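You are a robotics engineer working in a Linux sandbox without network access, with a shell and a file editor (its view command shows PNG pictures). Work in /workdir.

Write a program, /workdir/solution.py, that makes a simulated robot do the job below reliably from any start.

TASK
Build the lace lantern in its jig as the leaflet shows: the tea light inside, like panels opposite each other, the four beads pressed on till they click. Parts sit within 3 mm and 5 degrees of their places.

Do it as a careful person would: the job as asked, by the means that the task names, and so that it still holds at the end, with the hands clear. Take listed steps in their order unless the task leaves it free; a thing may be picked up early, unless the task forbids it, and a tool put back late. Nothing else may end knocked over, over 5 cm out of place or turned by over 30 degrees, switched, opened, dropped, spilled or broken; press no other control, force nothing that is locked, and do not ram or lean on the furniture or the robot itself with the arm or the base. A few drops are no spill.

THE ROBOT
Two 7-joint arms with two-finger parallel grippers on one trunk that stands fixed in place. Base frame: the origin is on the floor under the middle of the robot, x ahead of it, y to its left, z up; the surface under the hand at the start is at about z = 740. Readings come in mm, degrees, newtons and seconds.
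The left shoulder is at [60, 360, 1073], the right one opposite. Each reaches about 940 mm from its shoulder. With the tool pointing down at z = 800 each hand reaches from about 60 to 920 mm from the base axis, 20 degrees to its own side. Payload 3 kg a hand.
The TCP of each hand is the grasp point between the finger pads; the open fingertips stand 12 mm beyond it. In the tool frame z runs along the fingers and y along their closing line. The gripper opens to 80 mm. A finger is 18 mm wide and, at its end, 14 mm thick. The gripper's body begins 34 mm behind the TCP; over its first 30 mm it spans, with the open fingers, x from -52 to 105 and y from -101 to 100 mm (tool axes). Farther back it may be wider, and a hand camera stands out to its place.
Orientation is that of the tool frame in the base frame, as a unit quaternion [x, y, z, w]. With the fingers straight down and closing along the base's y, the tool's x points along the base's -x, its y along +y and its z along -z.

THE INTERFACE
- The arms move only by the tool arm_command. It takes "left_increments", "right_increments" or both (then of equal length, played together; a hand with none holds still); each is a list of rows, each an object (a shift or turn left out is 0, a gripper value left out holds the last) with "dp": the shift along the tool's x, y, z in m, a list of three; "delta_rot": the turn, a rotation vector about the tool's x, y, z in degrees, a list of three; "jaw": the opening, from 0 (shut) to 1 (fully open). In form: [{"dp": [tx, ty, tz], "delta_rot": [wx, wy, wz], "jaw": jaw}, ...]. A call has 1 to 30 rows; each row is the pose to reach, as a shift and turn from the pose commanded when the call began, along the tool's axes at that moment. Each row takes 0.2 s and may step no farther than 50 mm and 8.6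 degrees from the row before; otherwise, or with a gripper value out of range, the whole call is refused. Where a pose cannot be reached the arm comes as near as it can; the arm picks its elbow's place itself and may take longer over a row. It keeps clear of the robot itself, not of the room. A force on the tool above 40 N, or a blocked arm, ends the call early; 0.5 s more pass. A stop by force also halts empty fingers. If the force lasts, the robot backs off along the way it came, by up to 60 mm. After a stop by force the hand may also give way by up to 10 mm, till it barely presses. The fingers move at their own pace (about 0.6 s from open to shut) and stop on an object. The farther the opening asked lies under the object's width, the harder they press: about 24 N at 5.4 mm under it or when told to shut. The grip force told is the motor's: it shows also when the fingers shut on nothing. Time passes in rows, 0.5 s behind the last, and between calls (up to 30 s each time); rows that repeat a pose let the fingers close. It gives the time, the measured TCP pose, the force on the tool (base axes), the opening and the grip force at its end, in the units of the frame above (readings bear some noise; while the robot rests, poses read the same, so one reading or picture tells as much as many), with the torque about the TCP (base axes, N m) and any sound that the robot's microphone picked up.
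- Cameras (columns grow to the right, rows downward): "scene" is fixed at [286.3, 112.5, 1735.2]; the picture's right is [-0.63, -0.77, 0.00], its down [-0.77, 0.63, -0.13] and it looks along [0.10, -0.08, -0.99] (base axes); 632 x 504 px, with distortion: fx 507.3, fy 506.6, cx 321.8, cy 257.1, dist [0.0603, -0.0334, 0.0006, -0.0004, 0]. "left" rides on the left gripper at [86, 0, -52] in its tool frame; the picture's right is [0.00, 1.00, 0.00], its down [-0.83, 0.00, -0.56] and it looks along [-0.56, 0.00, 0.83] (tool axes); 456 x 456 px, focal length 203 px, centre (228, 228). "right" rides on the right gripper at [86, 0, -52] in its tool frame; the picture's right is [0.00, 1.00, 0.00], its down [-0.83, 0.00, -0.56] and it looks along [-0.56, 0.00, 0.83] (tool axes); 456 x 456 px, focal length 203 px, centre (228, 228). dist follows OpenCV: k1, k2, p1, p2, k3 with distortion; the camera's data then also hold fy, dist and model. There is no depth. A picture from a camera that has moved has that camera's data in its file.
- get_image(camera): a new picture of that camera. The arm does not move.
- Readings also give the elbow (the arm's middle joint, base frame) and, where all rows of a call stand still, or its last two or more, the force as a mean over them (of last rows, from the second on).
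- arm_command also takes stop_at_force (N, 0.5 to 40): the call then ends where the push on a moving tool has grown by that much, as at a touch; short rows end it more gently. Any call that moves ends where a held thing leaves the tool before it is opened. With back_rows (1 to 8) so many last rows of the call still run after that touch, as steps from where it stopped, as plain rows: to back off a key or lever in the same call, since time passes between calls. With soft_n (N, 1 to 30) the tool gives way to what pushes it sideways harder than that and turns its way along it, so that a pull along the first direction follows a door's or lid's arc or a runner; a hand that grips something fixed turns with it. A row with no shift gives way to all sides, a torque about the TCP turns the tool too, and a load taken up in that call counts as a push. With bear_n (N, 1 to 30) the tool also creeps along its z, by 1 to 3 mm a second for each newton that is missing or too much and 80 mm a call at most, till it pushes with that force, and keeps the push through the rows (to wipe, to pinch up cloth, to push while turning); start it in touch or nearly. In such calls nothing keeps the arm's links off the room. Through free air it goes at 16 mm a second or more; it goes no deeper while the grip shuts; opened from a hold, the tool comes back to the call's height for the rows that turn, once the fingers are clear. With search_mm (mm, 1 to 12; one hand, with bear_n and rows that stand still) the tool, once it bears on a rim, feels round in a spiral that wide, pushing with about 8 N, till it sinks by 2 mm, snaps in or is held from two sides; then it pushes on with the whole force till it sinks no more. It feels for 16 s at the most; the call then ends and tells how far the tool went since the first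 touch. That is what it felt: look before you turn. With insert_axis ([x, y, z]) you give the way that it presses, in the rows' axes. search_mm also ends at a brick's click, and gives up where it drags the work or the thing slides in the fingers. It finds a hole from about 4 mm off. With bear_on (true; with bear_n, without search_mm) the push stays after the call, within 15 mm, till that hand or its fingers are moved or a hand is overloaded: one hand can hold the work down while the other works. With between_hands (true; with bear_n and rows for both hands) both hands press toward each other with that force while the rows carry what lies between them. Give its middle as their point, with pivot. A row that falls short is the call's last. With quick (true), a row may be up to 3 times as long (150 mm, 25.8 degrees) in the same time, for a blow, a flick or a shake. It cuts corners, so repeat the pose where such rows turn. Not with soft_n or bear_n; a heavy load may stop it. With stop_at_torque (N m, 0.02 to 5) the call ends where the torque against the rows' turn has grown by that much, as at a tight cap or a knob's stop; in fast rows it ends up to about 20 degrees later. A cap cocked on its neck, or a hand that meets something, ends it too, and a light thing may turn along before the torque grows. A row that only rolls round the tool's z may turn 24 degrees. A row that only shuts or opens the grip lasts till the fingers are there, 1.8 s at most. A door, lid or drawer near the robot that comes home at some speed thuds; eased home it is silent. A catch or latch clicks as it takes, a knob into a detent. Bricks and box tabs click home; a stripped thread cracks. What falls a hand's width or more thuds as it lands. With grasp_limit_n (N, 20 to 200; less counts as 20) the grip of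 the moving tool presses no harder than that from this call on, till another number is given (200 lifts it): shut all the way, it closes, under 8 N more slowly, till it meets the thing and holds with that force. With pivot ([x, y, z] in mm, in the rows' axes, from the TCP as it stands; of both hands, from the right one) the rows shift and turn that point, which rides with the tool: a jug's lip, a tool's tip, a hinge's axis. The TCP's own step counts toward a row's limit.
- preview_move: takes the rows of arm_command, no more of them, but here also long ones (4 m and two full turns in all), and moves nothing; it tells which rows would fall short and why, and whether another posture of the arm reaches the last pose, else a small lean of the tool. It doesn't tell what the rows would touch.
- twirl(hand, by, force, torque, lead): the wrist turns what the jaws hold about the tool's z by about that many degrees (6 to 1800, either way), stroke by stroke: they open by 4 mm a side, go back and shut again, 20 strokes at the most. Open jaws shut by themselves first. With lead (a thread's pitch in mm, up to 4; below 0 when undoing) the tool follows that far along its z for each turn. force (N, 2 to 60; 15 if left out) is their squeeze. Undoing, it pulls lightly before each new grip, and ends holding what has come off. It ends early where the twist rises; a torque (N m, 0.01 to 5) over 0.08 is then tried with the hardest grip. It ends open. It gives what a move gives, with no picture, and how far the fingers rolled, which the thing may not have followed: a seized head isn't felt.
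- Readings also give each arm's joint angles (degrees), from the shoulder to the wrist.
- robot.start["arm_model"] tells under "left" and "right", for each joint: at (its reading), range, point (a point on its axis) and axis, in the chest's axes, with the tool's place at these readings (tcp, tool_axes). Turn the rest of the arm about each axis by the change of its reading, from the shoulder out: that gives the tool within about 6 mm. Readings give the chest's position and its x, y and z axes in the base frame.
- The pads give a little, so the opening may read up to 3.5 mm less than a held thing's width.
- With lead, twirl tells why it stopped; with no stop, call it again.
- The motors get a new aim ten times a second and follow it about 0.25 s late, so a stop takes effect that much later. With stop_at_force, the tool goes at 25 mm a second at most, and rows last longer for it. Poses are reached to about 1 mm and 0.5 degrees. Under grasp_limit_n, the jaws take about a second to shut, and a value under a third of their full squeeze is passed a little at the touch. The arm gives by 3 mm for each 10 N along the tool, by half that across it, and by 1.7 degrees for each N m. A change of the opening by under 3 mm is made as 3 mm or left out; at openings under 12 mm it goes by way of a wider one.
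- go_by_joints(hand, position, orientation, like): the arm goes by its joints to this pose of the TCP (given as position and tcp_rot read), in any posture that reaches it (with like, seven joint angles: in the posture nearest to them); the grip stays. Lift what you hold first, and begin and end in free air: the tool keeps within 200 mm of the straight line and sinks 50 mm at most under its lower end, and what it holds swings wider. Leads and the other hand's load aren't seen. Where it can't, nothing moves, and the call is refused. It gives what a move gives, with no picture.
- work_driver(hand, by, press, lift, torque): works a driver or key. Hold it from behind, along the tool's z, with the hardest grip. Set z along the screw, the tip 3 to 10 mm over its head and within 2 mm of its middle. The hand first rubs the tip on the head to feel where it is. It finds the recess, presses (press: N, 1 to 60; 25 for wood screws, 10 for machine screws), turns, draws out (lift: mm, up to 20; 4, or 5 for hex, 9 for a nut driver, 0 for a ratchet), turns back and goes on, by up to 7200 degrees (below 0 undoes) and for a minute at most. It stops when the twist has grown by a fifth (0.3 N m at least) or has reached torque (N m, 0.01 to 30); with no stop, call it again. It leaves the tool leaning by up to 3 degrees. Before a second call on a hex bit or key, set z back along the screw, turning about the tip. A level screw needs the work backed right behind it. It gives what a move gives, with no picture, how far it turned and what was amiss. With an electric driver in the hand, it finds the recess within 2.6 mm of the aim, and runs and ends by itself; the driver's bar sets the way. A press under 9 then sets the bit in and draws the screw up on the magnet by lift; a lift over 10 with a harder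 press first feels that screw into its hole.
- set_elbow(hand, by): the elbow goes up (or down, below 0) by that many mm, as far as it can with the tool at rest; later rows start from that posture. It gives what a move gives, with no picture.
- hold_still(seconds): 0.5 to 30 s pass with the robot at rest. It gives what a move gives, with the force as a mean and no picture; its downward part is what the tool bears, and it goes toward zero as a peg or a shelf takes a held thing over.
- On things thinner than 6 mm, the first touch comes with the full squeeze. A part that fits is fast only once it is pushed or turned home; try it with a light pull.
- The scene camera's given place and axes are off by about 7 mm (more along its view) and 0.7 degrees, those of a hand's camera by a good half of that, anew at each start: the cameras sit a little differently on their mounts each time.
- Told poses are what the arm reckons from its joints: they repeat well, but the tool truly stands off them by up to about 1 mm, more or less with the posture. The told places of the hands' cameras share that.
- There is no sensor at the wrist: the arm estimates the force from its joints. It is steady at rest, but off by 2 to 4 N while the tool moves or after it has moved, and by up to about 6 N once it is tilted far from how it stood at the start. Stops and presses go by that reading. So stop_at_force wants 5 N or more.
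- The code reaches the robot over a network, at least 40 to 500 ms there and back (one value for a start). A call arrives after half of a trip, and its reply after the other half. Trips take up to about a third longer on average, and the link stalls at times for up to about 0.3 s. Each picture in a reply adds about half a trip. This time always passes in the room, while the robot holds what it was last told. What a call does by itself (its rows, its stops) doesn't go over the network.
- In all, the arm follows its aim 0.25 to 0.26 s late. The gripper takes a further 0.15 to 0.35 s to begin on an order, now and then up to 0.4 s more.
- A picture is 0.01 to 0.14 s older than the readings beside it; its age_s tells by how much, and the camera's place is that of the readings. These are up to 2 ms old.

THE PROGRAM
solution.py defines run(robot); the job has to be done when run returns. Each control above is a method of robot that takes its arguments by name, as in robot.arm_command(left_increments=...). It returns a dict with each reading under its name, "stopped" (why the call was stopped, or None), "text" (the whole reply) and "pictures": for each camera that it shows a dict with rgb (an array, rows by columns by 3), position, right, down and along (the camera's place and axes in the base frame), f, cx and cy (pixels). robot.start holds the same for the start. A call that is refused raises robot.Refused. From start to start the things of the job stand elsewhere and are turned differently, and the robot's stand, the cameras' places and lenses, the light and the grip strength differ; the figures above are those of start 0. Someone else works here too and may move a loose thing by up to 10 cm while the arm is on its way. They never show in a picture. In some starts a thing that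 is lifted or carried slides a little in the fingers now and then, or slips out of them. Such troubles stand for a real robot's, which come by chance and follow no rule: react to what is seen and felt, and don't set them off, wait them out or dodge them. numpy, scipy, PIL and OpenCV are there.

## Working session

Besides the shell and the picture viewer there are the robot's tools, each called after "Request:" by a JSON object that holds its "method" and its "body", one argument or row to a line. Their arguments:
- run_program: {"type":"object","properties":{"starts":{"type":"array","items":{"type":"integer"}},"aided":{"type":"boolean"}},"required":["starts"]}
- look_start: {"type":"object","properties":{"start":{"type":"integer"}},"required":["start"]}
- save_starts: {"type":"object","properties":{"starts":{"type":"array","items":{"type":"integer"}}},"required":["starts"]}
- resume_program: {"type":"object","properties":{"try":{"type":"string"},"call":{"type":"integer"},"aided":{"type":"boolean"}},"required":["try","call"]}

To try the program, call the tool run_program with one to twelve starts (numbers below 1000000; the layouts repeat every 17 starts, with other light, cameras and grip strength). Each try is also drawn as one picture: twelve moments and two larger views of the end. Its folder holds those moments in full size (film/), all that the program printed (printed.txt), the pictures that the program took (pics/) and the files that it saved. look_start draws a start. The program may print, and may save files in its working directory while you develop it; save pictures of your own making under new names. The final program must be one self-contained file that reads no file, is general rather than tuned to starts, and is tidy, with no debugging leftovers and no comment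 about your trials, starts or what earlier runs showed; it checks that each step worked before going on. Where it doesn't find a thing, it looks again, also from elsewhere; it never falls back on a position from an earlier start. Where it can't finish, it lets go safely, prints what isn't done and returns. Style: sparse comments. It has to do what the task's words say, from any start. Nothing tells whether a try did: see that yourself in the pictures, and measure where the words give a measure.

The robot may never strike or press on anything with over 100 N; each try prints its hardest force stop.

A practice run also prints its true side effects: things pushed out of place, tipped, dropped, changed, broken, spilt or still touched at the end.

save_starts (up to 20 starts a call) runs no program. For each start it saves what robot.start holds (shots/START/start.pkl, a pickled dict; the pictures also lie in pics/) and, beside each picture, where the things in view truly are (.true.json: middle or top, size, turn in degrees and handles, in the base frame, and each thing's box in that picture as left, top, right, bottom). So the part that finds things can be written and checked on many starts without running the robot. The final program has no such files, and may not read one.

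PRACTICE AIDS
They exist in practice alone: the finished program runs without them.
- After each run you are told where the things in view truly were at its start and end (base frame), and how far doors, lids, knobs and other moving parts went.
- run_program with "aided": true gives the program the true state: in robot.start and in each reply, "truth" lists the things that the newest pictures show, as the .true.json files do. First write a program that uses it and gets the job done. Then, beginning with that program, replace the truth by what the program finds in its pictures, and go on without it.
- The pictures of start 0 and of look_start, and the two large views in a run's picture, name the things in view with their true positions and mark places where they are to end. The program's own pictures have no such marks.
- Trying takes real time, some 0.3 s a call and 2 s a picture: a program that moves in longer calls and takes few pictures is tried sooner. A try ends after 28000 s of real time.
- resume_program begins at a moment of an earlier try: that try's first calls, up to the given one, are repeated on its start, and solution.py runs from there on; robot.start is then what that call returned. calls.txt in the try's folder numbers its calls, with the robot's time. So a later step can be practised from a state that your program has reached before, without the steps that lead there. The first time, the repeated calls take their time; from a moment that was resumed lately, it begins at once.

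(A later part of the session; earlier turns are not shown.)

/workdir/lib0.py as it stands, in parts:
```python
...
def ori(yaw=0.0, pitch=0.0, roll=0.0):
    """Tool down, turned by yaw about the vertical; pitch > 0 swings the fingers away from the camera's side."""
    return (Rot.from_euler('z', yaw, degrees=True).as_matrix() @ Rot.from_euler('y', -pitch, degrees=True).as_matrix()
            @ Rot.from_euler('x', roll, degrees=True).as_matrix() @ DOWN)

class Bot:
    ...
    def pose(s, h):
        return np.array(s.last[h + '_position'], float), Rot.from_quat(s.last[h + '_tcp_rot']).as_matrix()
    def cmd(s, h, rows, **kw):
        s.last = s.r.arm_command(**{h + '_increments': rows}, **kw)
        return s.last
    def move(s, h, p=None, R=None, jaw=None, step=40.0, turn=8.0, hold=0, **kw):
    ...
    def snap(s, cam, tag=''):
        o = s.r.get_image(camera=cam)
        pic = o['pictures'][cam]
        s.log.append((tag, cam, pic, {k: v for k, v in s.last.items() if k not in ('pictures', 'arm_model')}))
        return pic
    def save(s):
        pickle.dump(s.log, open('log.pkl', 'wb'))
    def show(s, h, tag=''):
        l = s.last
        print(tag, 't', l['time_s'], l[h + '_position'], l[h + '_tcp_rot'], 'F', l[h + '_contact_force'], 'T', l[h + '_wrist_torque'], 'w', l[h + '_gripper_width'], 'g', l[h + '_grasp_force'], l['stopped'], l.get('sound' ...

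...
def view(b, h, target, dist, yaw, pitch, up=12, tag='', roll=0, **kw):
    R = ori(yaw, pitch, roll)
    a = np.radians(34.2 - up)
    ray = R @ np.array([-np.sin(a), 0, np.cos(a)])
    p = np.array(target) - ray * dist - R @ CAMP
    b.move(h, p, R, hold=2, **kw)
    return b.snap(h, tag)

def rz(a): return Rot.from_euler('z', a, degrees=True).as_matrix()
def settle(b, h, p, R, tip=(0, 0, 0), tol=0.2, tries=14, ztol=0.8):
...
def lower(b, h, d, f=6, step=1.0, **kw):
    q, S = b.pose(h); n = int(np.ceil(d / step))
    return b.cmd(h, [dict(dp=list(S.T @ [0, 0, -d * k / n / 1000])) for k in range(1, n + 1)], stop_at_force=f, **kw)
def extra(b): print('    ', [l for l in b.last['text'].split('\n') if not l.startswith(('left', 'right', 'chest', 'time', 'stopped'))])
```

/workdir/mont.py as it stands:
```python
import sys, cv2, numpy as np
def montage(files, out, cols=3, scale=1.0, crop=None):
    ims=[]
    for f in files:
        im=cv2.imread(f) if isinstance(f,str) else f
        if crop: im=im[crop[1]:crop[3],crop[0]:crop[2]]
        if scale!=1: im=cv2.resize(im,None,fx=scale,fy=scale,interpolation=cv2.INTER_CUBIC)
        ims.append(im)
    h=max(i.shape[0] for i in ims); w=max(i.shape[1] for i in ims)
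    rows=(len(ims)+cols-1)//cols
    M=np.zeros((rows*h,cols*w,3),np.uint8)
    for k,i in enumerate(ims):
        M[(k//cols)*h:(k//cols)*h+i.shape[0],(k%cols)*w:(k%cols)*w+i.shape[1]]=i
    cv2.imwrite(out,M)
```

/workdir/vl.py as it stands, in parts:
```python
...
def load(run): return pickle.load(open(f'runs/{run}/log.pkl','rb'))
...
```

View /workdir/v/a.png

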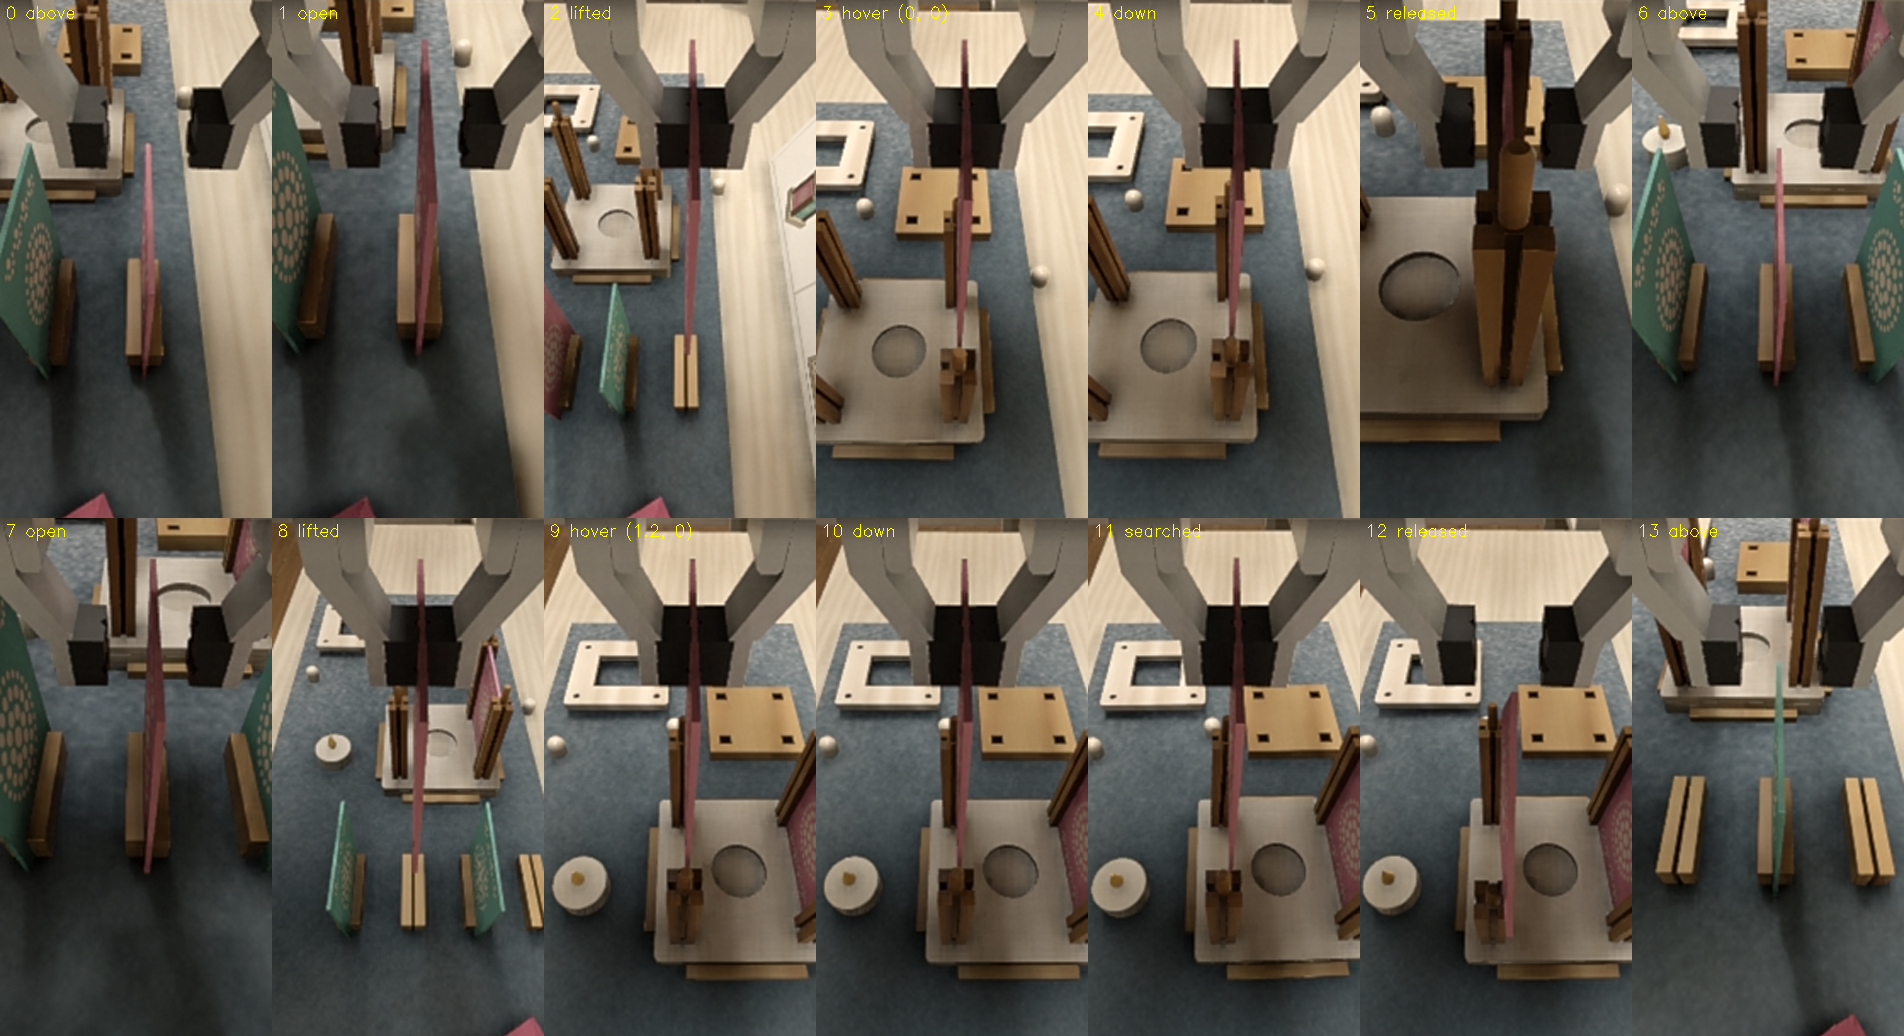

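```bash
cd /workdir
cat lib0.py > solution.py && cat >> solution.py <<'E'

def run(robot):
    np.set_printoptions(precision=2, suppress=True, linewidth=200)
    b = Bot(robot); h = 'left'
    W = lambda x, y, z: np.array([502.3, -13.5, 765.3]) + rz(-0.23) @ [x, y, z - 766]
    R = ori(-0.23, 0)
    b.move(h, W(-42, 42, 980), R)
    b.move(h, W(-110, 270.5, 980), R, jaw=42); b.move(h, W(-110, 270.5, 800), R); b.snap(h, 'above')
    settle(b, h, W(-110, 270.5, 764), R, tol=0.4); b.snap(h, 'open')
    b.cmd(h, [dict(jaw=0)]); b.show(h, 'shut')
    q, S = b.pose(h)
    b.move(h, q + [0, 0, 30], R, step=5); b.snap(h, 'lifted'); b.move(h, q + [0, 0, 160], R, step=20); b.snap(h, 'lifted')
    b.move(h, W(0, 40.5, 925), R, step=20)
    settle(b, h, W(1.5, 40.5, 893), R, tol=0.35); b.snap(h, f'hover'); b.show(h)
    lower(b, h, 26, 6); b.show(h, 'down'); b.snap(h, 'down'); extra(b)
    q, S = b.pose(h)
    b.cmd(h, [dict(jaw=0.5)]); b.snap(h, 'released')
    b.move(h, [q[0], q[1], 960], R, step=15); b.snap(h, 'above')
    for src, dst, off in (((-162, 125), (-42, 42), (0, 0)), ((-49, 149), (42, 42), (1.5, 0))):
        b.move(h, W(*src, 960), R, jaw=34)
        if src[0] > -100: R = ori(-90.23, 0); b.move(h, W(*src, 960), R)
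        b.move(h, W(*src, 800), R); b.snap(h, 'above')
        settle(b, h, W(*src, 762), R, tol=0.4); b.snap(h, 'open')
        b.cmd(h, [dict(jaw=0)]); b.show(h, 'shut'); b.snap(h, 'shut')
        q, S = b.pose(h)
        b.move(h, q + [0, 0, 160], R, step=20); b.snap(h, 'lifted')
        b.move(h, W(*dst, 925), R, step=20)
        settle(b, h, W(dst[0] + off[0], dst[1] + off[1], 899), R, tol=0.35); b.snap(h, f'hover'); b.show(h)
        for f in (5, 10, 15, 20):
            lower(b, h, 18, f); b.show(h, f'down {f}'); extra(b)
        b.snap(h, 'down')
        q, S = b.pose(h)
        b.cmd(h, [dict(jaw=0.4)]); b.snap(h, 'released')
        b.move(h, [q[0], q[1], 960], R, step=15)
    b.move(h, [450, 350, 1050], ori())
    h = 'right'
    W = lambda x, y, z: np.array([503.4, -15.2, 766.4]) + rz(-0.35) @ [x, y, z - 766]
    R = ori(28 - 0.35)
    b.move(h, W(44, -291, 950), R, jaw=40); b.snap(h, 'above')
    b.move(h, W(44, -291, 850), R); b.snap(h, 'above')
    settle(b, h, W(44, -291, 793), R, tol=0.4); b.snap(h, 'open')
    b.cmd(h, [dict(jaw=0)]); b.show(h, 'shut'); b.snap(h, 'shut')
    q, S = b.pose(h)
    b.move(h, q + [0, 0, 170], R, step=20); b.snap(h, 'lifted')
    R = ori(-0.35)
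    b.move(h, W(0, 0, 960), R, step=20)
    b.move('left', [450, 250, 1000], ori(-90, 20)); view(b, 'left', [504, -15, 920], 230, -90, 56, up=10, tag='roof underside'); view(b, 'left', [504, -15, 880], 230, -90, 56, up=5, tag='lantern side')
    settle(b, h, W(0, 0, 920), R, tol=0.35); b.snap(h, f'hover'); b.show(h)
    lower(b, h, 18, 6); b.show(h, 'down'); b.snap(h, 'down'); extra(b)
    q, S = b.pose(h)
    b.cmd(h, [dict(jaw=0.5)])
    b.move(h, [q[0], q[1], 1000], R, step=15); b.snap(h, 'above'); b.snap('left', 'side')
    b.save()
E
```

```text
(no output)
```

Request:
{"method": "resume_program", "body": {
  "try": "008_start0",
  "call": 67
}}

```text
start 0: the program ran to its end; ended at 238 s after 96 calls; force stops 0; side effects: none; picture: runs/010_start0/film.png
truly, at the start (base frame, mm): lantern post middle [564.0, 115.0, 813.0], turned -90.0 degrees; lantern post middle [564.0, 175.0, 813.0], turned -90.0 degrees; lantern post middle [504.0, 115.0, 813.0], turned -90.0 degrees; lantern post middle [504.0, 175.0, 813.0], turned -90.0 degrees; pink lace panel middle [579.0, -175.0, 796.0], turned -90.0 degrees; pink lace panel middle [475.0, -175.0, 796.0], turned -90.0 degrees; teal lace panel middle [527.0, -175.0, 796.0], turned -90.0 degrees; teal lace panel middle [423.0, -175.0, 796.0], turned -90.0 degrees; battery tea light middle [388.0, -24.0, 767.0], turned 102.0 degrees; lantern top frame middle [394.0, 215.0, 760.0], turned -90.0 degrees; lantern roof middle [548.0, -306.0, 771.0], turned 118.0 degrees; pearl end bead middle [623.0, 61.0, 749.0], turned 47.0 degrees; pearl end bead middle [455.0, 134.0, 757.0], turned -22.0 degrees; pearl end bead middle [342.0, 110.0, 757.0], turned -60.0 degrees; pearl end bead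 middle [337.0, -244.0, 757.0], turned 175.0 degrees; lantern leaflet middle [781.0, -99.0, 873.0], turned -93.0 degrees
truly, at the end (base frame, mm): lantern post middle [546.0, 27.0, 817.0], turned -90.0 degrees; lantern post middle [461.0, 27.0, 817.0], turned -90.0 degrees; lantern post middle [546.0, -57.0, 817.0], turned -91.0 degrees; lantern post middle [462.0, -57.0, 817.0], turned -90.0 degrees; pink lace panel middle [579.0, -175.0, 796.0], turned -90.0 degrees; pink lace panel middle [475.0, -175.0, 796.0], turned -90.0 degrees; teal lace panel middle [527.0, -175.0, 796.0], turned -90.0 degrees; teal lace panel middle [423.0, -175.0, 796.0], turned -90.0 degrees; battery tea light middle [388.0, -24.0, 767.0], turned 102.0 degrees; lantern top frame middle [504.0, -14.0, 868.0], turned -89.0 degrees; lantern roof middle [507.0, -15.0, 892.0], turned 91.0 degrees; pearl end bead middle [623.0, 61.0, 749.0], turned 47.0 degrees; pearl end bead middle [546.0, 27.0, 881.0], turned -23.0 degrees; pearl end bead middle [373.0, 68.0, 757.0], turned -54.0 degrees; pearl end bead middle [337.0, -244.0, 757.0], turned 175.0 degrees; lantern base middle [504.0, -15.0, 757.0], turned -90.0 degrees
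s was asked; the commanded pose now lies on the row's line, as far along as the tool got None
     []
down 20 t 172.0 [461.6, 28.0, 893.3] [-0.002, 1.0, -0.003, 0.004] F [-2.0, 0.1, 3.3] T [0.11, -0.3, 0.09] w 0.0 g 16.4 stopped in row 11 (left hand): the force on the tool changed by as much as was asked; the commanded pose now lies on the row's line, as far along as the tool got None
     []
settled 0 [-0.2 -0.2 -0.4]
shut t 183.5 [453.6, 135.5, 760.9] [0.708, 0.706, 0.002, 0.003] F [-0.5, 2.5, -0.3] T [-0.19, -0.05, 0.24] w 14.8 g 24.7 None None
settled 1 [ 0.03 -0.33 -0.4 ]
 t 190.6 [546.0, 28.0, 897.9] [0.708, 0.706, 0.002, -0.001] F [-1.8, -0.5, -0.4] T [0.03, -0.26, 0.08] w 14.8 g 24.0 None None
down 5 t 194.7 [546.2, 28.3, 886.1] [0.708, 0.706, 0.002, -0.001] F [-2.4, 0.3, 1.2] T [0.0, -0.37, 0.18] w 14.8 g 23.8 stopped in row 17 (left hand): the force on the tool changed by as much as was asked; the commanded pose now lies on the row's line, as far along as the tool got None
     []
down 10 t 196.8 [546.3, 28.2, 886.0] [0.709, 0.705, 0.003, 0.003] F [-1.9, 0.3, 0.6] T [0.05, -0.26, 0.07] w 14.8 g 23.7 stopped in row 7 (left hand): the force on the tool changed by as much as was asked; the commanded pose now lies on the row's line, as far along as the tool got None
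     []
down 15 t 199.3 [546.8, 27.4, 884.9] [0.709, 0.705, 0.003, 0.0] F [-1.8, -0.3, 1.0] T [0.12, -0.1, 0.09] w 14.8 g 23.5 stopped in row 9 (left hand): the force on the tool changed by as much as was asked; the commanded pose now lies on the row's line, as far along as the tool got None
     ['heard: snap']
down 20 t 202.4 [546.4, 27.5, 884.7] [0.709, 0.705, 0.002, 0.003] F [-3.0, -2.0, 1.7] T [0.24, -0.35, -0.03] w 14.8 g 23.9 stopped in row 13 (left hand): the force on the tool changed by as much as was asked; the commanded pose now lies on the row's line, as far along as the tool got None
     []
settled 1 [0.08 0.26 0.3 ]
shut t 215.6 [545.7, -306.2, 793.9] [-0.239, 0.971, 0.001, -0.002] F [0.5, 0.0, 0.3] T [-0.13, -0.07, -0.12] w 14.8 g 23.9 None None
settled 2 [ 0.3  0.1 -0.5]
 t 232.1 [503.7, -15.1, 919.9] [0.001, 1.0, -0.001, 0.0] F [0.5, -0.9, -0.8] T [0.19, 0.02, 0.06] w 14.8 g 24.1 None None
down t 234.6 [503.2, -14.7, 914.9] [0.001, 1.0, 0.0, 0.0] F [0.2, 0.0, 1.1] T [0.16, -0.1, 0.08] w 14.8 g 23.5 stopped in row 9 (right hand): the force on the tool changed by as much as was asked; the commanded pose now lies on the row's line, as far along as the tool got None
     []
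```

```bash
cd /workdir; head -16 runs/010_start0/printed.txt | cut -c1-150; python3 -c "
from vl import *
L=load('010_start0'); print([(i,l[0]) for i,l in enumerate(L)])
show('010_start0',[1,2,3,4,5,7,15,16,17,18,20,21],'v/a.png',6,0.95,(60,70,396,456))
show('010_start0',[22,23,25,26,27,28,29,30,31,32],'v/b.png',5,1.15,(60,70,396,456))
"
```

```text
settled 2 [-0.29 -0.24  0.1 ]
shut t 128.5 [393.1, 257.3, 763.0] [0.002, 1.0, -0.001, 0.003] F [-1.0, 0.1, 0.4] T [0.03, -0.17, 0.18] w 26.6 g 24.8 None None
settled 0 [ 0.04 -0.09  0.  ]
 t 137.0 [504.0, 26.9, 892.3] [0.001, 1.0, -0.003, 0.001] F [-1.3, 0.0, -1.0] T [0.05, -0.16, 0.15] w 26.6 g 24.3 None None
down t 143.0 [504.0, 26.5, 871.2] [0.001, 1.0, -0.002, 0.002] F [-0.9, -0.7, 0.0] T [0.17, -0.12, 0.22] w 26.6 g 23.9 stopped in row 26 (left hand): t
     []
settled 2 [-0.3   0.25  0.  ]
shut t 154.5 [340.5, 112.3, 761.3] [0.004, 1.0, -0.002, 0.002] F [-0.2, -0.3, 0.6] T [0.12, -0.08, 0.17] w 0.0 g 16.6 None None
settled 2 [ 0.33 -0.07  0.2 ]
 t 162.6 [460.8, 28.6, 898.5] [0.004, 1.0, -0.001, 0.002] F [-1.1, -1.3, 0.0] T [0.24, -0.05, 0.18] w 0.0 g 16.5 None None
down 5 t 165.2 [461.2, 28.5, 893.4] [0.004, 1.0, -0.001, 0.002] F [-0.2, 0.3, -0.8] T [0.09, 0.01, 0.25] w 0.0 g 16.8 stopped in row 9 (left hand): th
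     []
down 10 t 166.9 [461.4, 28.4, 893.3] [0.004, 1.0, -0.001, 0.002] F [0.7, 0.7, -0.4] T [0.08, 0.05, 0.19] w 0.0 g 16.8 stopped in row 5 (left hand): th
     []
down 15 t 169.2 [461.3, 28.5, 893.3] [0.004, 1.0, -0.003, 0.004] F [-1.5, 0.5, 0.5] T [0.08, -0.23, 0.02] w 0.0 g 16.5 stopped in row 8 (left hand): t
     []
[(0, 'above'), (1, 'open'), (2, 'lifted'), (3, 'lifted'), (4, 'hover'), (5, 'down'), (6, 'released'), (7, 'above'), (8, 'above'), (9, 'open'), (10, 'shut'), (11, 'lifted'), (12, 'hover'), (13, 'down'), (14, 'released'), (15, 'above'), (16, 'open'), (17, 'shut'), (18, 'lifted'), (19, 'hover'), (20, 'down'), (21, 'released'), (22, 'above'), (23, 'above'), (24, 'open'), (25, 'shut'), (26, 'lifted'), (27, 'roof underside'), (28, 'lantern side'), (29, 'hover'), (30, 'down'), (31, 'above'), (32, 'side')]
```

View /workdir/v/a.png

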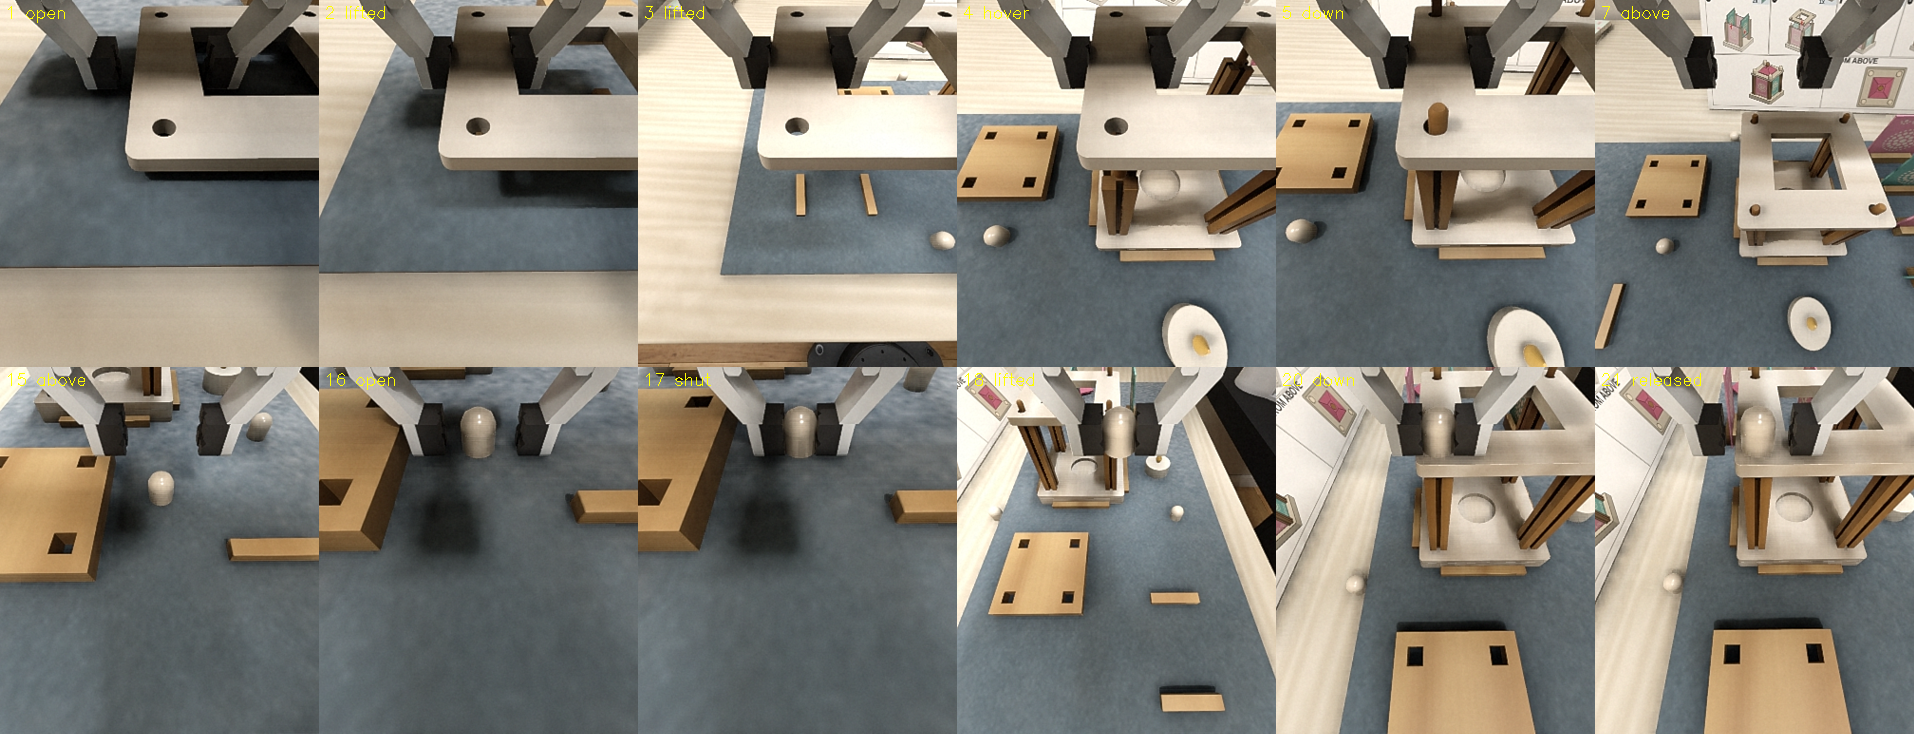

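View /workdir/v/b.png

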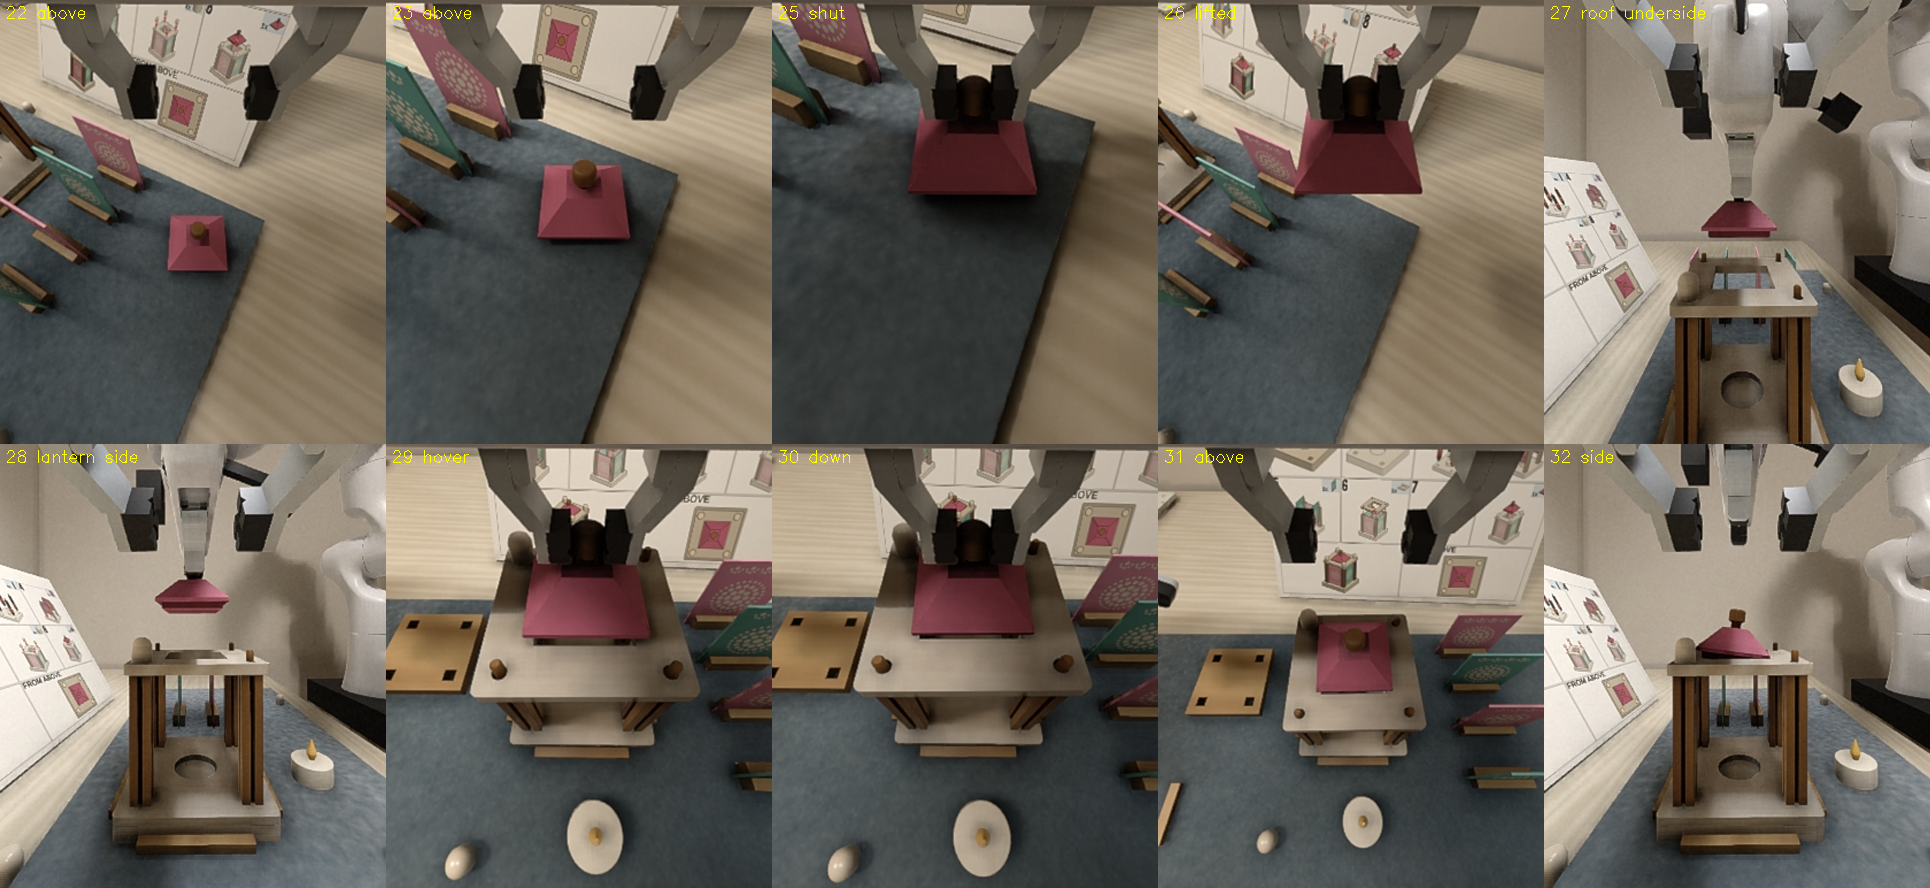

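```bash
cd /workdir
cat lib0.py > solution.py && cat >> solution.py <<'E'

def run(robot):
    import json
    np.set_printoptions(precision=1, suppress=True, linewidth=200)
    b = Bot(robot)
    T = robot.start['truth']
    def things(o):
        t = o['truth']
        return t['things'] if isinstance(t, dict) else t
    T = things(robot.start)
    posts = sorted([t['centre'] for t in T if 'post' in t['name']])
    B = np.array([posts[0][0], posts[0][1] - 130, 766.])
    truths = []
    def snap(h, tag):
        o = robot.get_image(camera=h)
        b.log.append((tag, h, o['pictures'][h], dict({k: v for k, v in b.last.items() if k not in ('pictures', 'arm_model')}, truth=things(o))))
        return things(o)
    b.snap = snap
    for h, s in (('left', 1), ('right', -1)):
        b.move(h, [540, 200 * s, 1120], ori(0, -20), hold=1); snap(h, 'first')
    for h, s, o in (('left', 1, 'right'), ('right', -1, 'left')):
        b.move(o, [450, -400 * s, 1080], ori())
        b.move(h, B + [45, 220 * s, 230], ori(0, -20), hold=1); snap(h, 'survey')
        b.move(h, B + [45, 90 * s, 230], ori(0, -20), hold=1); snap(h, 'survey')
        for (d, yaw, pitch) in ((240, 0, -25), (240, -70, -5), (230, 0, 20), (240, 70, -5)):
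            view(b, h, B, d, yaw, pitch, tag=f'cal {d} {yaw} {pitch}')
        b.move(h, B + [0, 0, 200], ori())
    b.move('right', [450, -400, 1080], ori())
    def carry(h, name, p, yaw, jaw, dump):
        b.move(h, [p[0], p[1], 990], ori(yaw), jaw=jaw); b.move(h, p, step=25, hold=1)
        b.cmd(h, [dict(jaw=0)]); q, S = b.pose(h)
        def tell(tag):
            t = [t for t in snap(h, name + ' ' + tag) if name in t['name']]
            q, S = b.pose(h)
            t = min(t, key=lambda t: np.linalg.norm(t['centre'] - q)) if t else None
            print(name, tag, b.last['time_s'], 'w', b.last[h + '_gripper_width'], t and (S.T @ (t['centre'] - q), t['tilt'], t['yaw'], t['centre']), b.last['stopped'], [l for l in b.last['text'].split('\n') if l.startswith('heard')])
            return b.last[h + '_gripper_width'] > 0.5 and not b.last['stopped']
        b.move(h, q + [0, 0, 25], step=8)
        if not tell('lift'): return
        b.move(h, q + [0, 0, 150], step=25)
        if not b.last['stopped']: b.move(h, [B[0], B[1], q[2] + 150], step=25)
        if not tell('over'): b.last = robot.hold_still(seconds=1); tell('after'); return
        b.move(h, [dump[0], dump[1], q[2] + 150], step=25)
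        if not tell('dump'): b.last = robot.hold_still(seconds=1); tell('after'); return
        b.move(h, [dump[0], dump[1], q[2] - 5], step=25); b.cmd(h, [dict(jaw=0.6)]); b.move(h, [dump[0], dump[1], 990])
    for k, p in enumerate(posts): carry('left', 'post', [p[0] - 1, p[1] + 1, 851], 0, 34, B + [-100 + 60 * k, 420, 0])
    carry('left', 'frame', B + [-111, 271.5, -2], 0, 42, B + [50, 290, 0])
    b.move('left', [450, 400, 1080], ori())
    for k, x in enumerate((-81, -29, 23, 75)): carry('right', 'panel', B + [x, -160, 72], 90, 24, B + [-100 + 50 * k, -440, 0])
    b.save()
E
```

```text
(no output)
```

Request:
{"method": "run_program", "body": {
  "starts": [1,2,3,4,5,6,7,8,9,10,11,12],
  "aided": true
}}

```text
start 1: the program ran to its end; ended at 243 s after 151 calls; force stops 0; side effects: none; picture: runs/011_start1/film.png
truly, at the start (base frame, mm): lantern post middle [564.0, 115.0, 813.0], turned -90.0 degrees; lantern post middle [564.0, 175.0, 813.0], turned -90.0 degrees; lantern post middle [504.0, 115.0, 813.0], turned -90.0 degrees; lantern post middle [504.0, 175.0, 813.0], turned -90.0 degrees; pink lace panel middle [579.0, -175.0, 796.0], turned -90.0 degrees; pink lace panel middle [475.0, -175.0, 796.0], turned -90.0 degrees; teal lace panel middle [527.0, -175.0, 796.0], turned -90.0 degrees; teal lace panel middle [423.0, -175.0, 796.0], turned -90.0 degrees; battery tea light middle [373.0, 25.0, 767.0], turned 12.0 degrees; lantern top frame middle [394.0, 215.0, 760.0], turned -90.0 degrees; lantern roof middle [463.0, -325.0, 771.0], turned -158.0 degrees; pearl end bead middle [607.0, 37.0, 757.0], turned 30.0 degrees; pearl end bead middle [534.0, -239.0, 757.0], turned 50.0 degrees; pearl end bead middle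 [305.0, -259.0, 749.0], turned -133.0 degrees; pearl end bead middle [367.0, -78.0, 757.0], turned 111.0 degrees; lantern base middle [504.0, -15.0, 757.0], turned -90.0 degrees
truly, at the end (base frame, mm): lantern post middle [525.0, 406.0, 803.0], turned -90.0 degrees; lantern post middle [584.0, 405.0, 803.0], turned -90.0 degrees; lantern post middle [404.0, 405.0, 803.0], turned -90.0 degrees; lantern post middle [466.0, 405.0, 803.0], turned -90.0 degrees; pink lace panel middle [605.0, -454.0, 743.0], turned -92.0 degrees; pink lace panel middle [453.0, -453.0, 790.0], turned -90.0 degrees; teal lace panel middle [555.0, -454.0, 741.0], turned -89.0 degrees; teal lace panel middle [455.0, -454.0, 741.0], turned -90.0 degrees; battery tea light middle [373.0, 25.0, 767.0], turned 12.0 degrees; lantern top frame middle [556.0, 235.0, 760.0], turned -90.0 degrees; lantern roof middle [463.0, -325.0, 771.0], turned -158.0 degrees; pearl end bead middle [607.0, 37.0, 757.0], turned 30.0 degrees; pearl end bead middle [534.0, -239.0, 757.0], turned 50.0 degrees; pearl end bead middle [305.0, -259.0, 749.0], turned -133.0 degrees; pearl end bead middle [367.0, -78.0, 757.0], turned 111.0 degrees
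post lift 57.8 w 15.7 (array([ 0.3, -0.5, 37.3]), 0, -90.0, [503.0, 115.0, 839.0]) None []
post over 61.4 w 15.7 (array([-0.6,  0. , 37.2]), 0, -90.0, [504.0, -15.0, 964.0]) None []
post dump 65.8 w 15.7 (array([-0.3,  0.2, 36.6]), 0, -90.0, [405.0, 406.0, 964.0]) None []
post lift 78.8 w 15.7 (array([-1.3, -0.3, 37.3]), 0, -90.0, [504.0, 175.0, 838.0]) None []
post over 83.0 w 15.7 (array([-1.4, -0.1, 37.4]), 0, -90.0, [505.0, -15.0, 963.0]) None []
post dump 87.2 w 15.7 (array([-1.1,  0.5, 37.1]), 0, -90.0, [465.0, 406.0, 963.0]) None []
post lift 99.2 w 15.7 (array([-0.6,  0.1, 37.4]), 0, -90.0, [564.0, 115.0, 838.0]) None []
post over 103.0 w 15.7 (array([-0.2,  0.1, 36.9]), 0, -90.0, [504.0, -15.0, 963.0]) None []
post dump 107.2 w 15.7 (array([-1.4,  0.7, 37. ]), 0, -90.0, [525.0, 405.0, 963.0]) None []
post lift 119.0 w 15.7 (array([-0.1, -0.2, 38.7]), 1, -90.0, [564.0, 176.0, 838.0]) None []
post over 123.2 w 15.7 (array([-0.1, -0.4, 38.2]), 0, -90.0, [504.0, -15.0, 963.0]) None []
post dump 127.5 w 15.7 (array([ 0.1,  0.4, 38.2]), 0, -90.0, [585.0, 405.0, 965.0]) None []
frame lift 140.6 w 26.4 (array([ -1.8, -40. ,   4.5]), 0, -90.0, [394.0, 216.0, 785.0]) None []
frame over 145.5 w 26.4 (array([ -1.7, -40.4,   4.4]), 0, -90.0, [506.0, -55.0, 909.0]) None []
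frame dump 148.6 w 26.4 (array([ -2. , -40.6,   4. ]), 0, -90.0, [557.0, 234.0, 911.0]) None []
panel lift 164.8 w 1.7 (array([-0.8,  0.7, 42. ]), 0, -90.0, [422.0, -175.0, 821.0]) None []
panel over 169.1 w 1.7 (array([ 0. ,  0.2, 41.7]), 0, -90.0, [504.0, -14.0, 947.0]) None []
panel dump 173.7 w 1.7 (array([-0.7,  1. , 41.6]), 0, -90.0, [402.0, -455.0, 945.0]) None []
panel lift 186.1 w 1.7 (array([-1.3,  0.3, 41.9]), 0, -90.0, [475.0, -175.0, 821.0]) None []
panel over 189.9 w 1.7 (array([-1.9,  0.7, 41.9]), 0, -90.0, [502.0, -12.0, 946.0]) None []
panel dump 194.3 w 1.7 (array([-2.2,  0.6, 42.2]), 0, -90.0, [454.0, -453.0, 946.0]) None []
panel lift 207.1 w 1.7 (array([-0.1, -0.2, 41.7]), 0, -90.0, [528.0, -175.0, 821.0]) None []
panel over 210.9 w 1.7 (array([ 0. ,  0.5, 42.3]), 0, -90.0, [503.0, -15.0, 946.0]) None []
panel dump 215.3 w 1.7 (array([ 0. ,  0.2, 42. ]), 0, -90.0, [504.0, -455.0, 945.0]) None []
panel lift 229.6 w 1.7 (array([ 1.3,  0.1, 40.9]), 0, -90.0, [578.0, -175.0, 821.0]) None []
panel over 233.8 w 1.7 (array([ 0.5,  0.4, 41.2]), 0, -90.0, [504.0, -16.0, 946.0]) None []
panel dump 238.2 w 1.7 (array([ 1.1,  0.4, 41.5]), 0, -90.0, [553.0, -456.0, 944.0]) None []

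start 2: the program ran to its end; ended at 288 s after 151 calls; force stops 0; side effects: none; picture: runs/011_start2/film.png
truly, at the start (base frame, mm): lantern post middle [664.0, 165.0, 813.0], turned -90.0 degrees; lantern post middle [664.0, 225.0, 813.0], turned -90.0 degrees; lantern post middle [604.0, 165.0, 813.0], turned -90.0 degrees; lantern post middle [604.0, 225.0, 813.0], turned -90.0 degrees; pink lace panel middle [679.0, -125.0, 796.0], turned -90.0 degrees; pink lace panel middle [575.0, -125.0, 796.0], turned -90.0 degrees; teal lace panel middle [627.0, -125.0, 796.0], turned -90.0 degrees; teal lace panel middle [523.0, -125.0, 796.0], turned -90.0 degrees; battery tea light middle [475.0, 132.0, 767.0], turned 69.0 degrees; lantern top frame middle [494.0, 265.0, 760.0], turned -90.0 degrees; lantern roof middle [475.0, -251.0, 771.0], turned -33.0 degrees; pearl end bead middle [689.0, 11.0, 757.0], turned 169.0 degrees; pearl end bead middle [439.0, -179.0, 757.0], turned 117.0 degrees; pearl end bead middle [520.0, -44.0, 757.0], turned 76.0 degrees; pearl end bead middle [422.0, -70.0, 757.0], turned -9.0 degrees; lantern base middle [604.0, 35.0, 757.0], turned -90.0 degrees
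truly, at the end (base frame, mm): lantern post middle [627.0, 457.0, 803.0], turned -90.0 degrees; lantern post middle [685.0, 455.0, 803.0], turned -90.0 degrees; lantern post middle [505.0, 455.0, 803.0], turned -90.0 degrees; lantern post middle [565.0, 454.0, 803.0], turned -90.0 degrees; pink lace panel middle [602.0, -406.0, 743.0], turned -90.0 degrees; pink lace panel middle [502.0, -406.0, 743.0], turned -90.0 degrees; teal lace panel middle [552.0, -406.0, 743.0], turned -89.0 degrees; teal lace panel middle [452.0, -408.0, 741.0], turned -90.0 degrees; battery tea light middle [475.0, 132.0, 767.0], turned 69.0 degrees; lantern top frame middle [657.0, 284.0, 760.0], turned -90.0 degrees; lantern roof middle [475.0, -251.0, 771.0], turned -33.0 degrees; pearl end bead middle [689.0, 11.0, 757.0], turned 169.0 degrees; pearl end bead middle [439.0, -179.0, 757.0], turned 117.0 degrees; pearl end bead middle [520.0, -44.0, 757.0], turned 76.0 degrees; pearl end bead middle [422.0, -70.0, 757.0], turned -9.0 degrees
post lift 69.2 w 15.6 (array([-1.9, -0.1, 38.6]), 0, -90.0, [604.0, 165.0, 838.0]) None []
post over 74.2 w 15.6 (array([-2.1,  0.5, 38. ]), 0, -90.0, [605.0, 35.0, 965.0]) None []
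post dump 79.2 w 15.6 (array([-1.2,  0.4, 37.8]), 0, -90.0, [507.0, 456.0, 961.0]) None []
post lift 94.6 w 15.6 (array([-1.5, -0.5, 38.4]), 0, -90.0, [604.0, 224.0, 838.0]) None []
post over 99.7 w 15.6 (array([-1.2, -0.1, 38.7]), 0, -90.0, [606.0, 35.0, 963.0]) None []
post dump 104.6 w 15.6 (array([-1.7,  0.1, 37.6]), 0, -90.0, [565.0, 455.0, 963.0]) None []
post lift 119.0 w 16.0 (array([-1.9,  0.4, 60.9]), 0, -90.0, [665.0, 166.0, 814.0]) None []
post over 123.8 w 5.1 (array([-1. ,  0.1, 61.2]), 0, -90.0, [606.0, 35.0, 940.0]) None []
post dump 128.7 w 5.1 (array([-1.2,  0.4, 61.4]), 0, -90.0, [624.0, 455.0, 939.0]) None []
post lift 143.9 w 15.6 (array([-0.9, -0.1, 38.1]), 0, -90.0, [664.0, 225.0, 838.0]) None []
post over 148.9 w 15.6 (array([-1.2, -0.3, 37.3]), 0, -90.0, [605.0, 35.0, 964.0]) None []
post dump 154.1 w 15.6 (array([-0.8, -0. , 37.6]), 0, -90.0, [684.0, 455.0, 963.0]) None []
frame lift 168.9 w 26.5 (array([ -2.4, -40.7,   3.5]), 0, -90.0, [495.0, 266.0, 785.0]) None []
frame over 174.9 w 26.5 (array([ -2.6, -40.1,   3.9]), 0, -90.0, [607.0, -5.0, 910.0]) None []
frame dump 178.8 w 26.5 (array([ -2.2, -40. ,   3.5]), 0, -90.0, [655.0, 285.0, 909.0]) None []
panel lift 197.0 w 1.4 (array([ 0.2, -0. , 43. ]), 1, -90.0, [523.0, -125.0, 820.0]) None []
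panel over 202.2 w 1.7 (array([ 0.4, -0.5, 43.1]), 1, -90.0, [604.0, 34.0, 945.0]) None []
panel dump 207.5 w 1.4 (array([ 2. , -1.1, 42.7]), 1, -90.0, [505.0, -406.0, 945.0]) None []
panel lift 221.9 w 1.7 (array([-0.8, -1. , 42.3]), 0, -90.0, [577.0, -125.0, 820.0]) None []
panel over 227.0 w 1.7 (array([-0.4, -1.3, 41.8]), 0, -90.0, [605.0, 36.0, 947.0]) None []
panel dump 232.1 w 1.7 (array([-0. , -0.4, 41.8]), 0, -90.0, [556.0, -405.0, 946.0]) None []
panel lift 246.7 w 1.7 (array([ 0.1, -0.3, 42.9]), 0, -89.0, [627.0, -125.0, 820.0]) None []
panel over 251.7 w 1.7 (array([ 0.1, -0.6, 42. ]), 0, -89.0, [605.0, 35.0, 946.0]) None []
panel dump 256.8 w 1.7 (array([ 1.1, -0.8, 42.3]), 0, -89.0, [605.0, -406.0, 946.0]) None []
panel lift 271.1 w 1.4 (array([-0.3, -0.8, 43. ]), 1, -90.0, [680.0, -125.0, 821.0]) None []
panel over 276.2 w 1.4 (array([ 0.1, -1. , 41.8]), 1, -90.0, [605.0, 35.0, 945.0]) None []
panel dump 281.2 w 1.7 (array([ 0.9, -0.6, 42.6]), 1, -90.0, [654.0, -406.0, 946.0]) None []

start 3: the program ran to its end; ended at 273 s after 151 calls; force stops 1, the hardest at 40 N; side effects: none; picture: runs/011_start3/film.png
truly, at the start (base frame, mm): lantern post middle [614.0, 165.0, 813.0], turned -90.0 degrees; lantern post middle [614.0, 225.0, 813.0], turned -90.0 degrees; lantern post middle [554.0, 165.0, 813.0], turned -90.0 degrees; lantern post middle [554.0, 225.0, 813.0], turned -90.0 degrees; pink lace panel middle [629.0, -125.0, 796.0], turned -90.0 degrees; pink lace panel middle [525.0, -125.0, 796.0], turned -90.0 degrees; teal lace panel middle [577.0, -125.0, 796.0], turned -90.0 degrees; teal lace panel middle [473.0, -125.0, 796.0], turned -90.0 degrees; battery tea light middle [504.0, 133.0, 767.0], turned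 -172.0 degrees; lantern top frame middle [444.0, 265.0, 760.0], turned -90.0 degrees; lantern roof middle [547.0, -261.0, 771.0], turned -19.0 degrees; pearl end bead middle [368.0, -171.0, 757.0], turned 5.0 degrees; pearl end bead middle [444.0, -37.0, 757.0], turned 99.0 degrees; pearl end bead middle [355.0, -28.0, 749.0], turned 117.0 degrees; pearl end bead middle [397.0, -288.0, 757.0], turned 147.0 degrees; lantern base middle [554.0, 35.0, 757.0], turned -90.0 degrees
truly, at the end (base frame, mm): lantern post middle [576.0, 455.0, 803.0], turned -90.0 degrees; lantern post middle [635.0, 454.0, 803.0], turned -90.0 degrees; lantern post middle [454.0, 455.0, 803.0], turned -90.0 degrees; lantern post middle [515.0, 456.0, 803.0], turned -90.0 degrees; pink lace panel middle [657.0, -405.0, 741.0], turned -90.0 degrees; pink lace panel middle [452.0, -406.0, 743.0], turned -90.0 degrees; teal lace panel middle [501.0, -407.0, 743.0], turned -90.0 degrees; teal lace panel middle [402.0, -405.0, 741.0], turned -90.0 degrees; battery tea light middle [504.0, 133.0, 767.0], turned -172.0 degrees; lantern top frame middle [605.0, 285.0, 760.0], turned -90.0 degrees; lantern roof middle [547.0, -261.0, 771.0], turned -19.0 degrees; pearl end bead middle [368.0, -171.0, 757.0], turned 5.0 degrees; pearl end bead middle [444.0, -37.0, 757.0], turned 99.0 degrees; pearl end bead middle [355.0, -28.0, 749.0], turned 117.0 degrees; pearl end bead middle [397.0, -288.0, 757.0], turned 147.0 degrees
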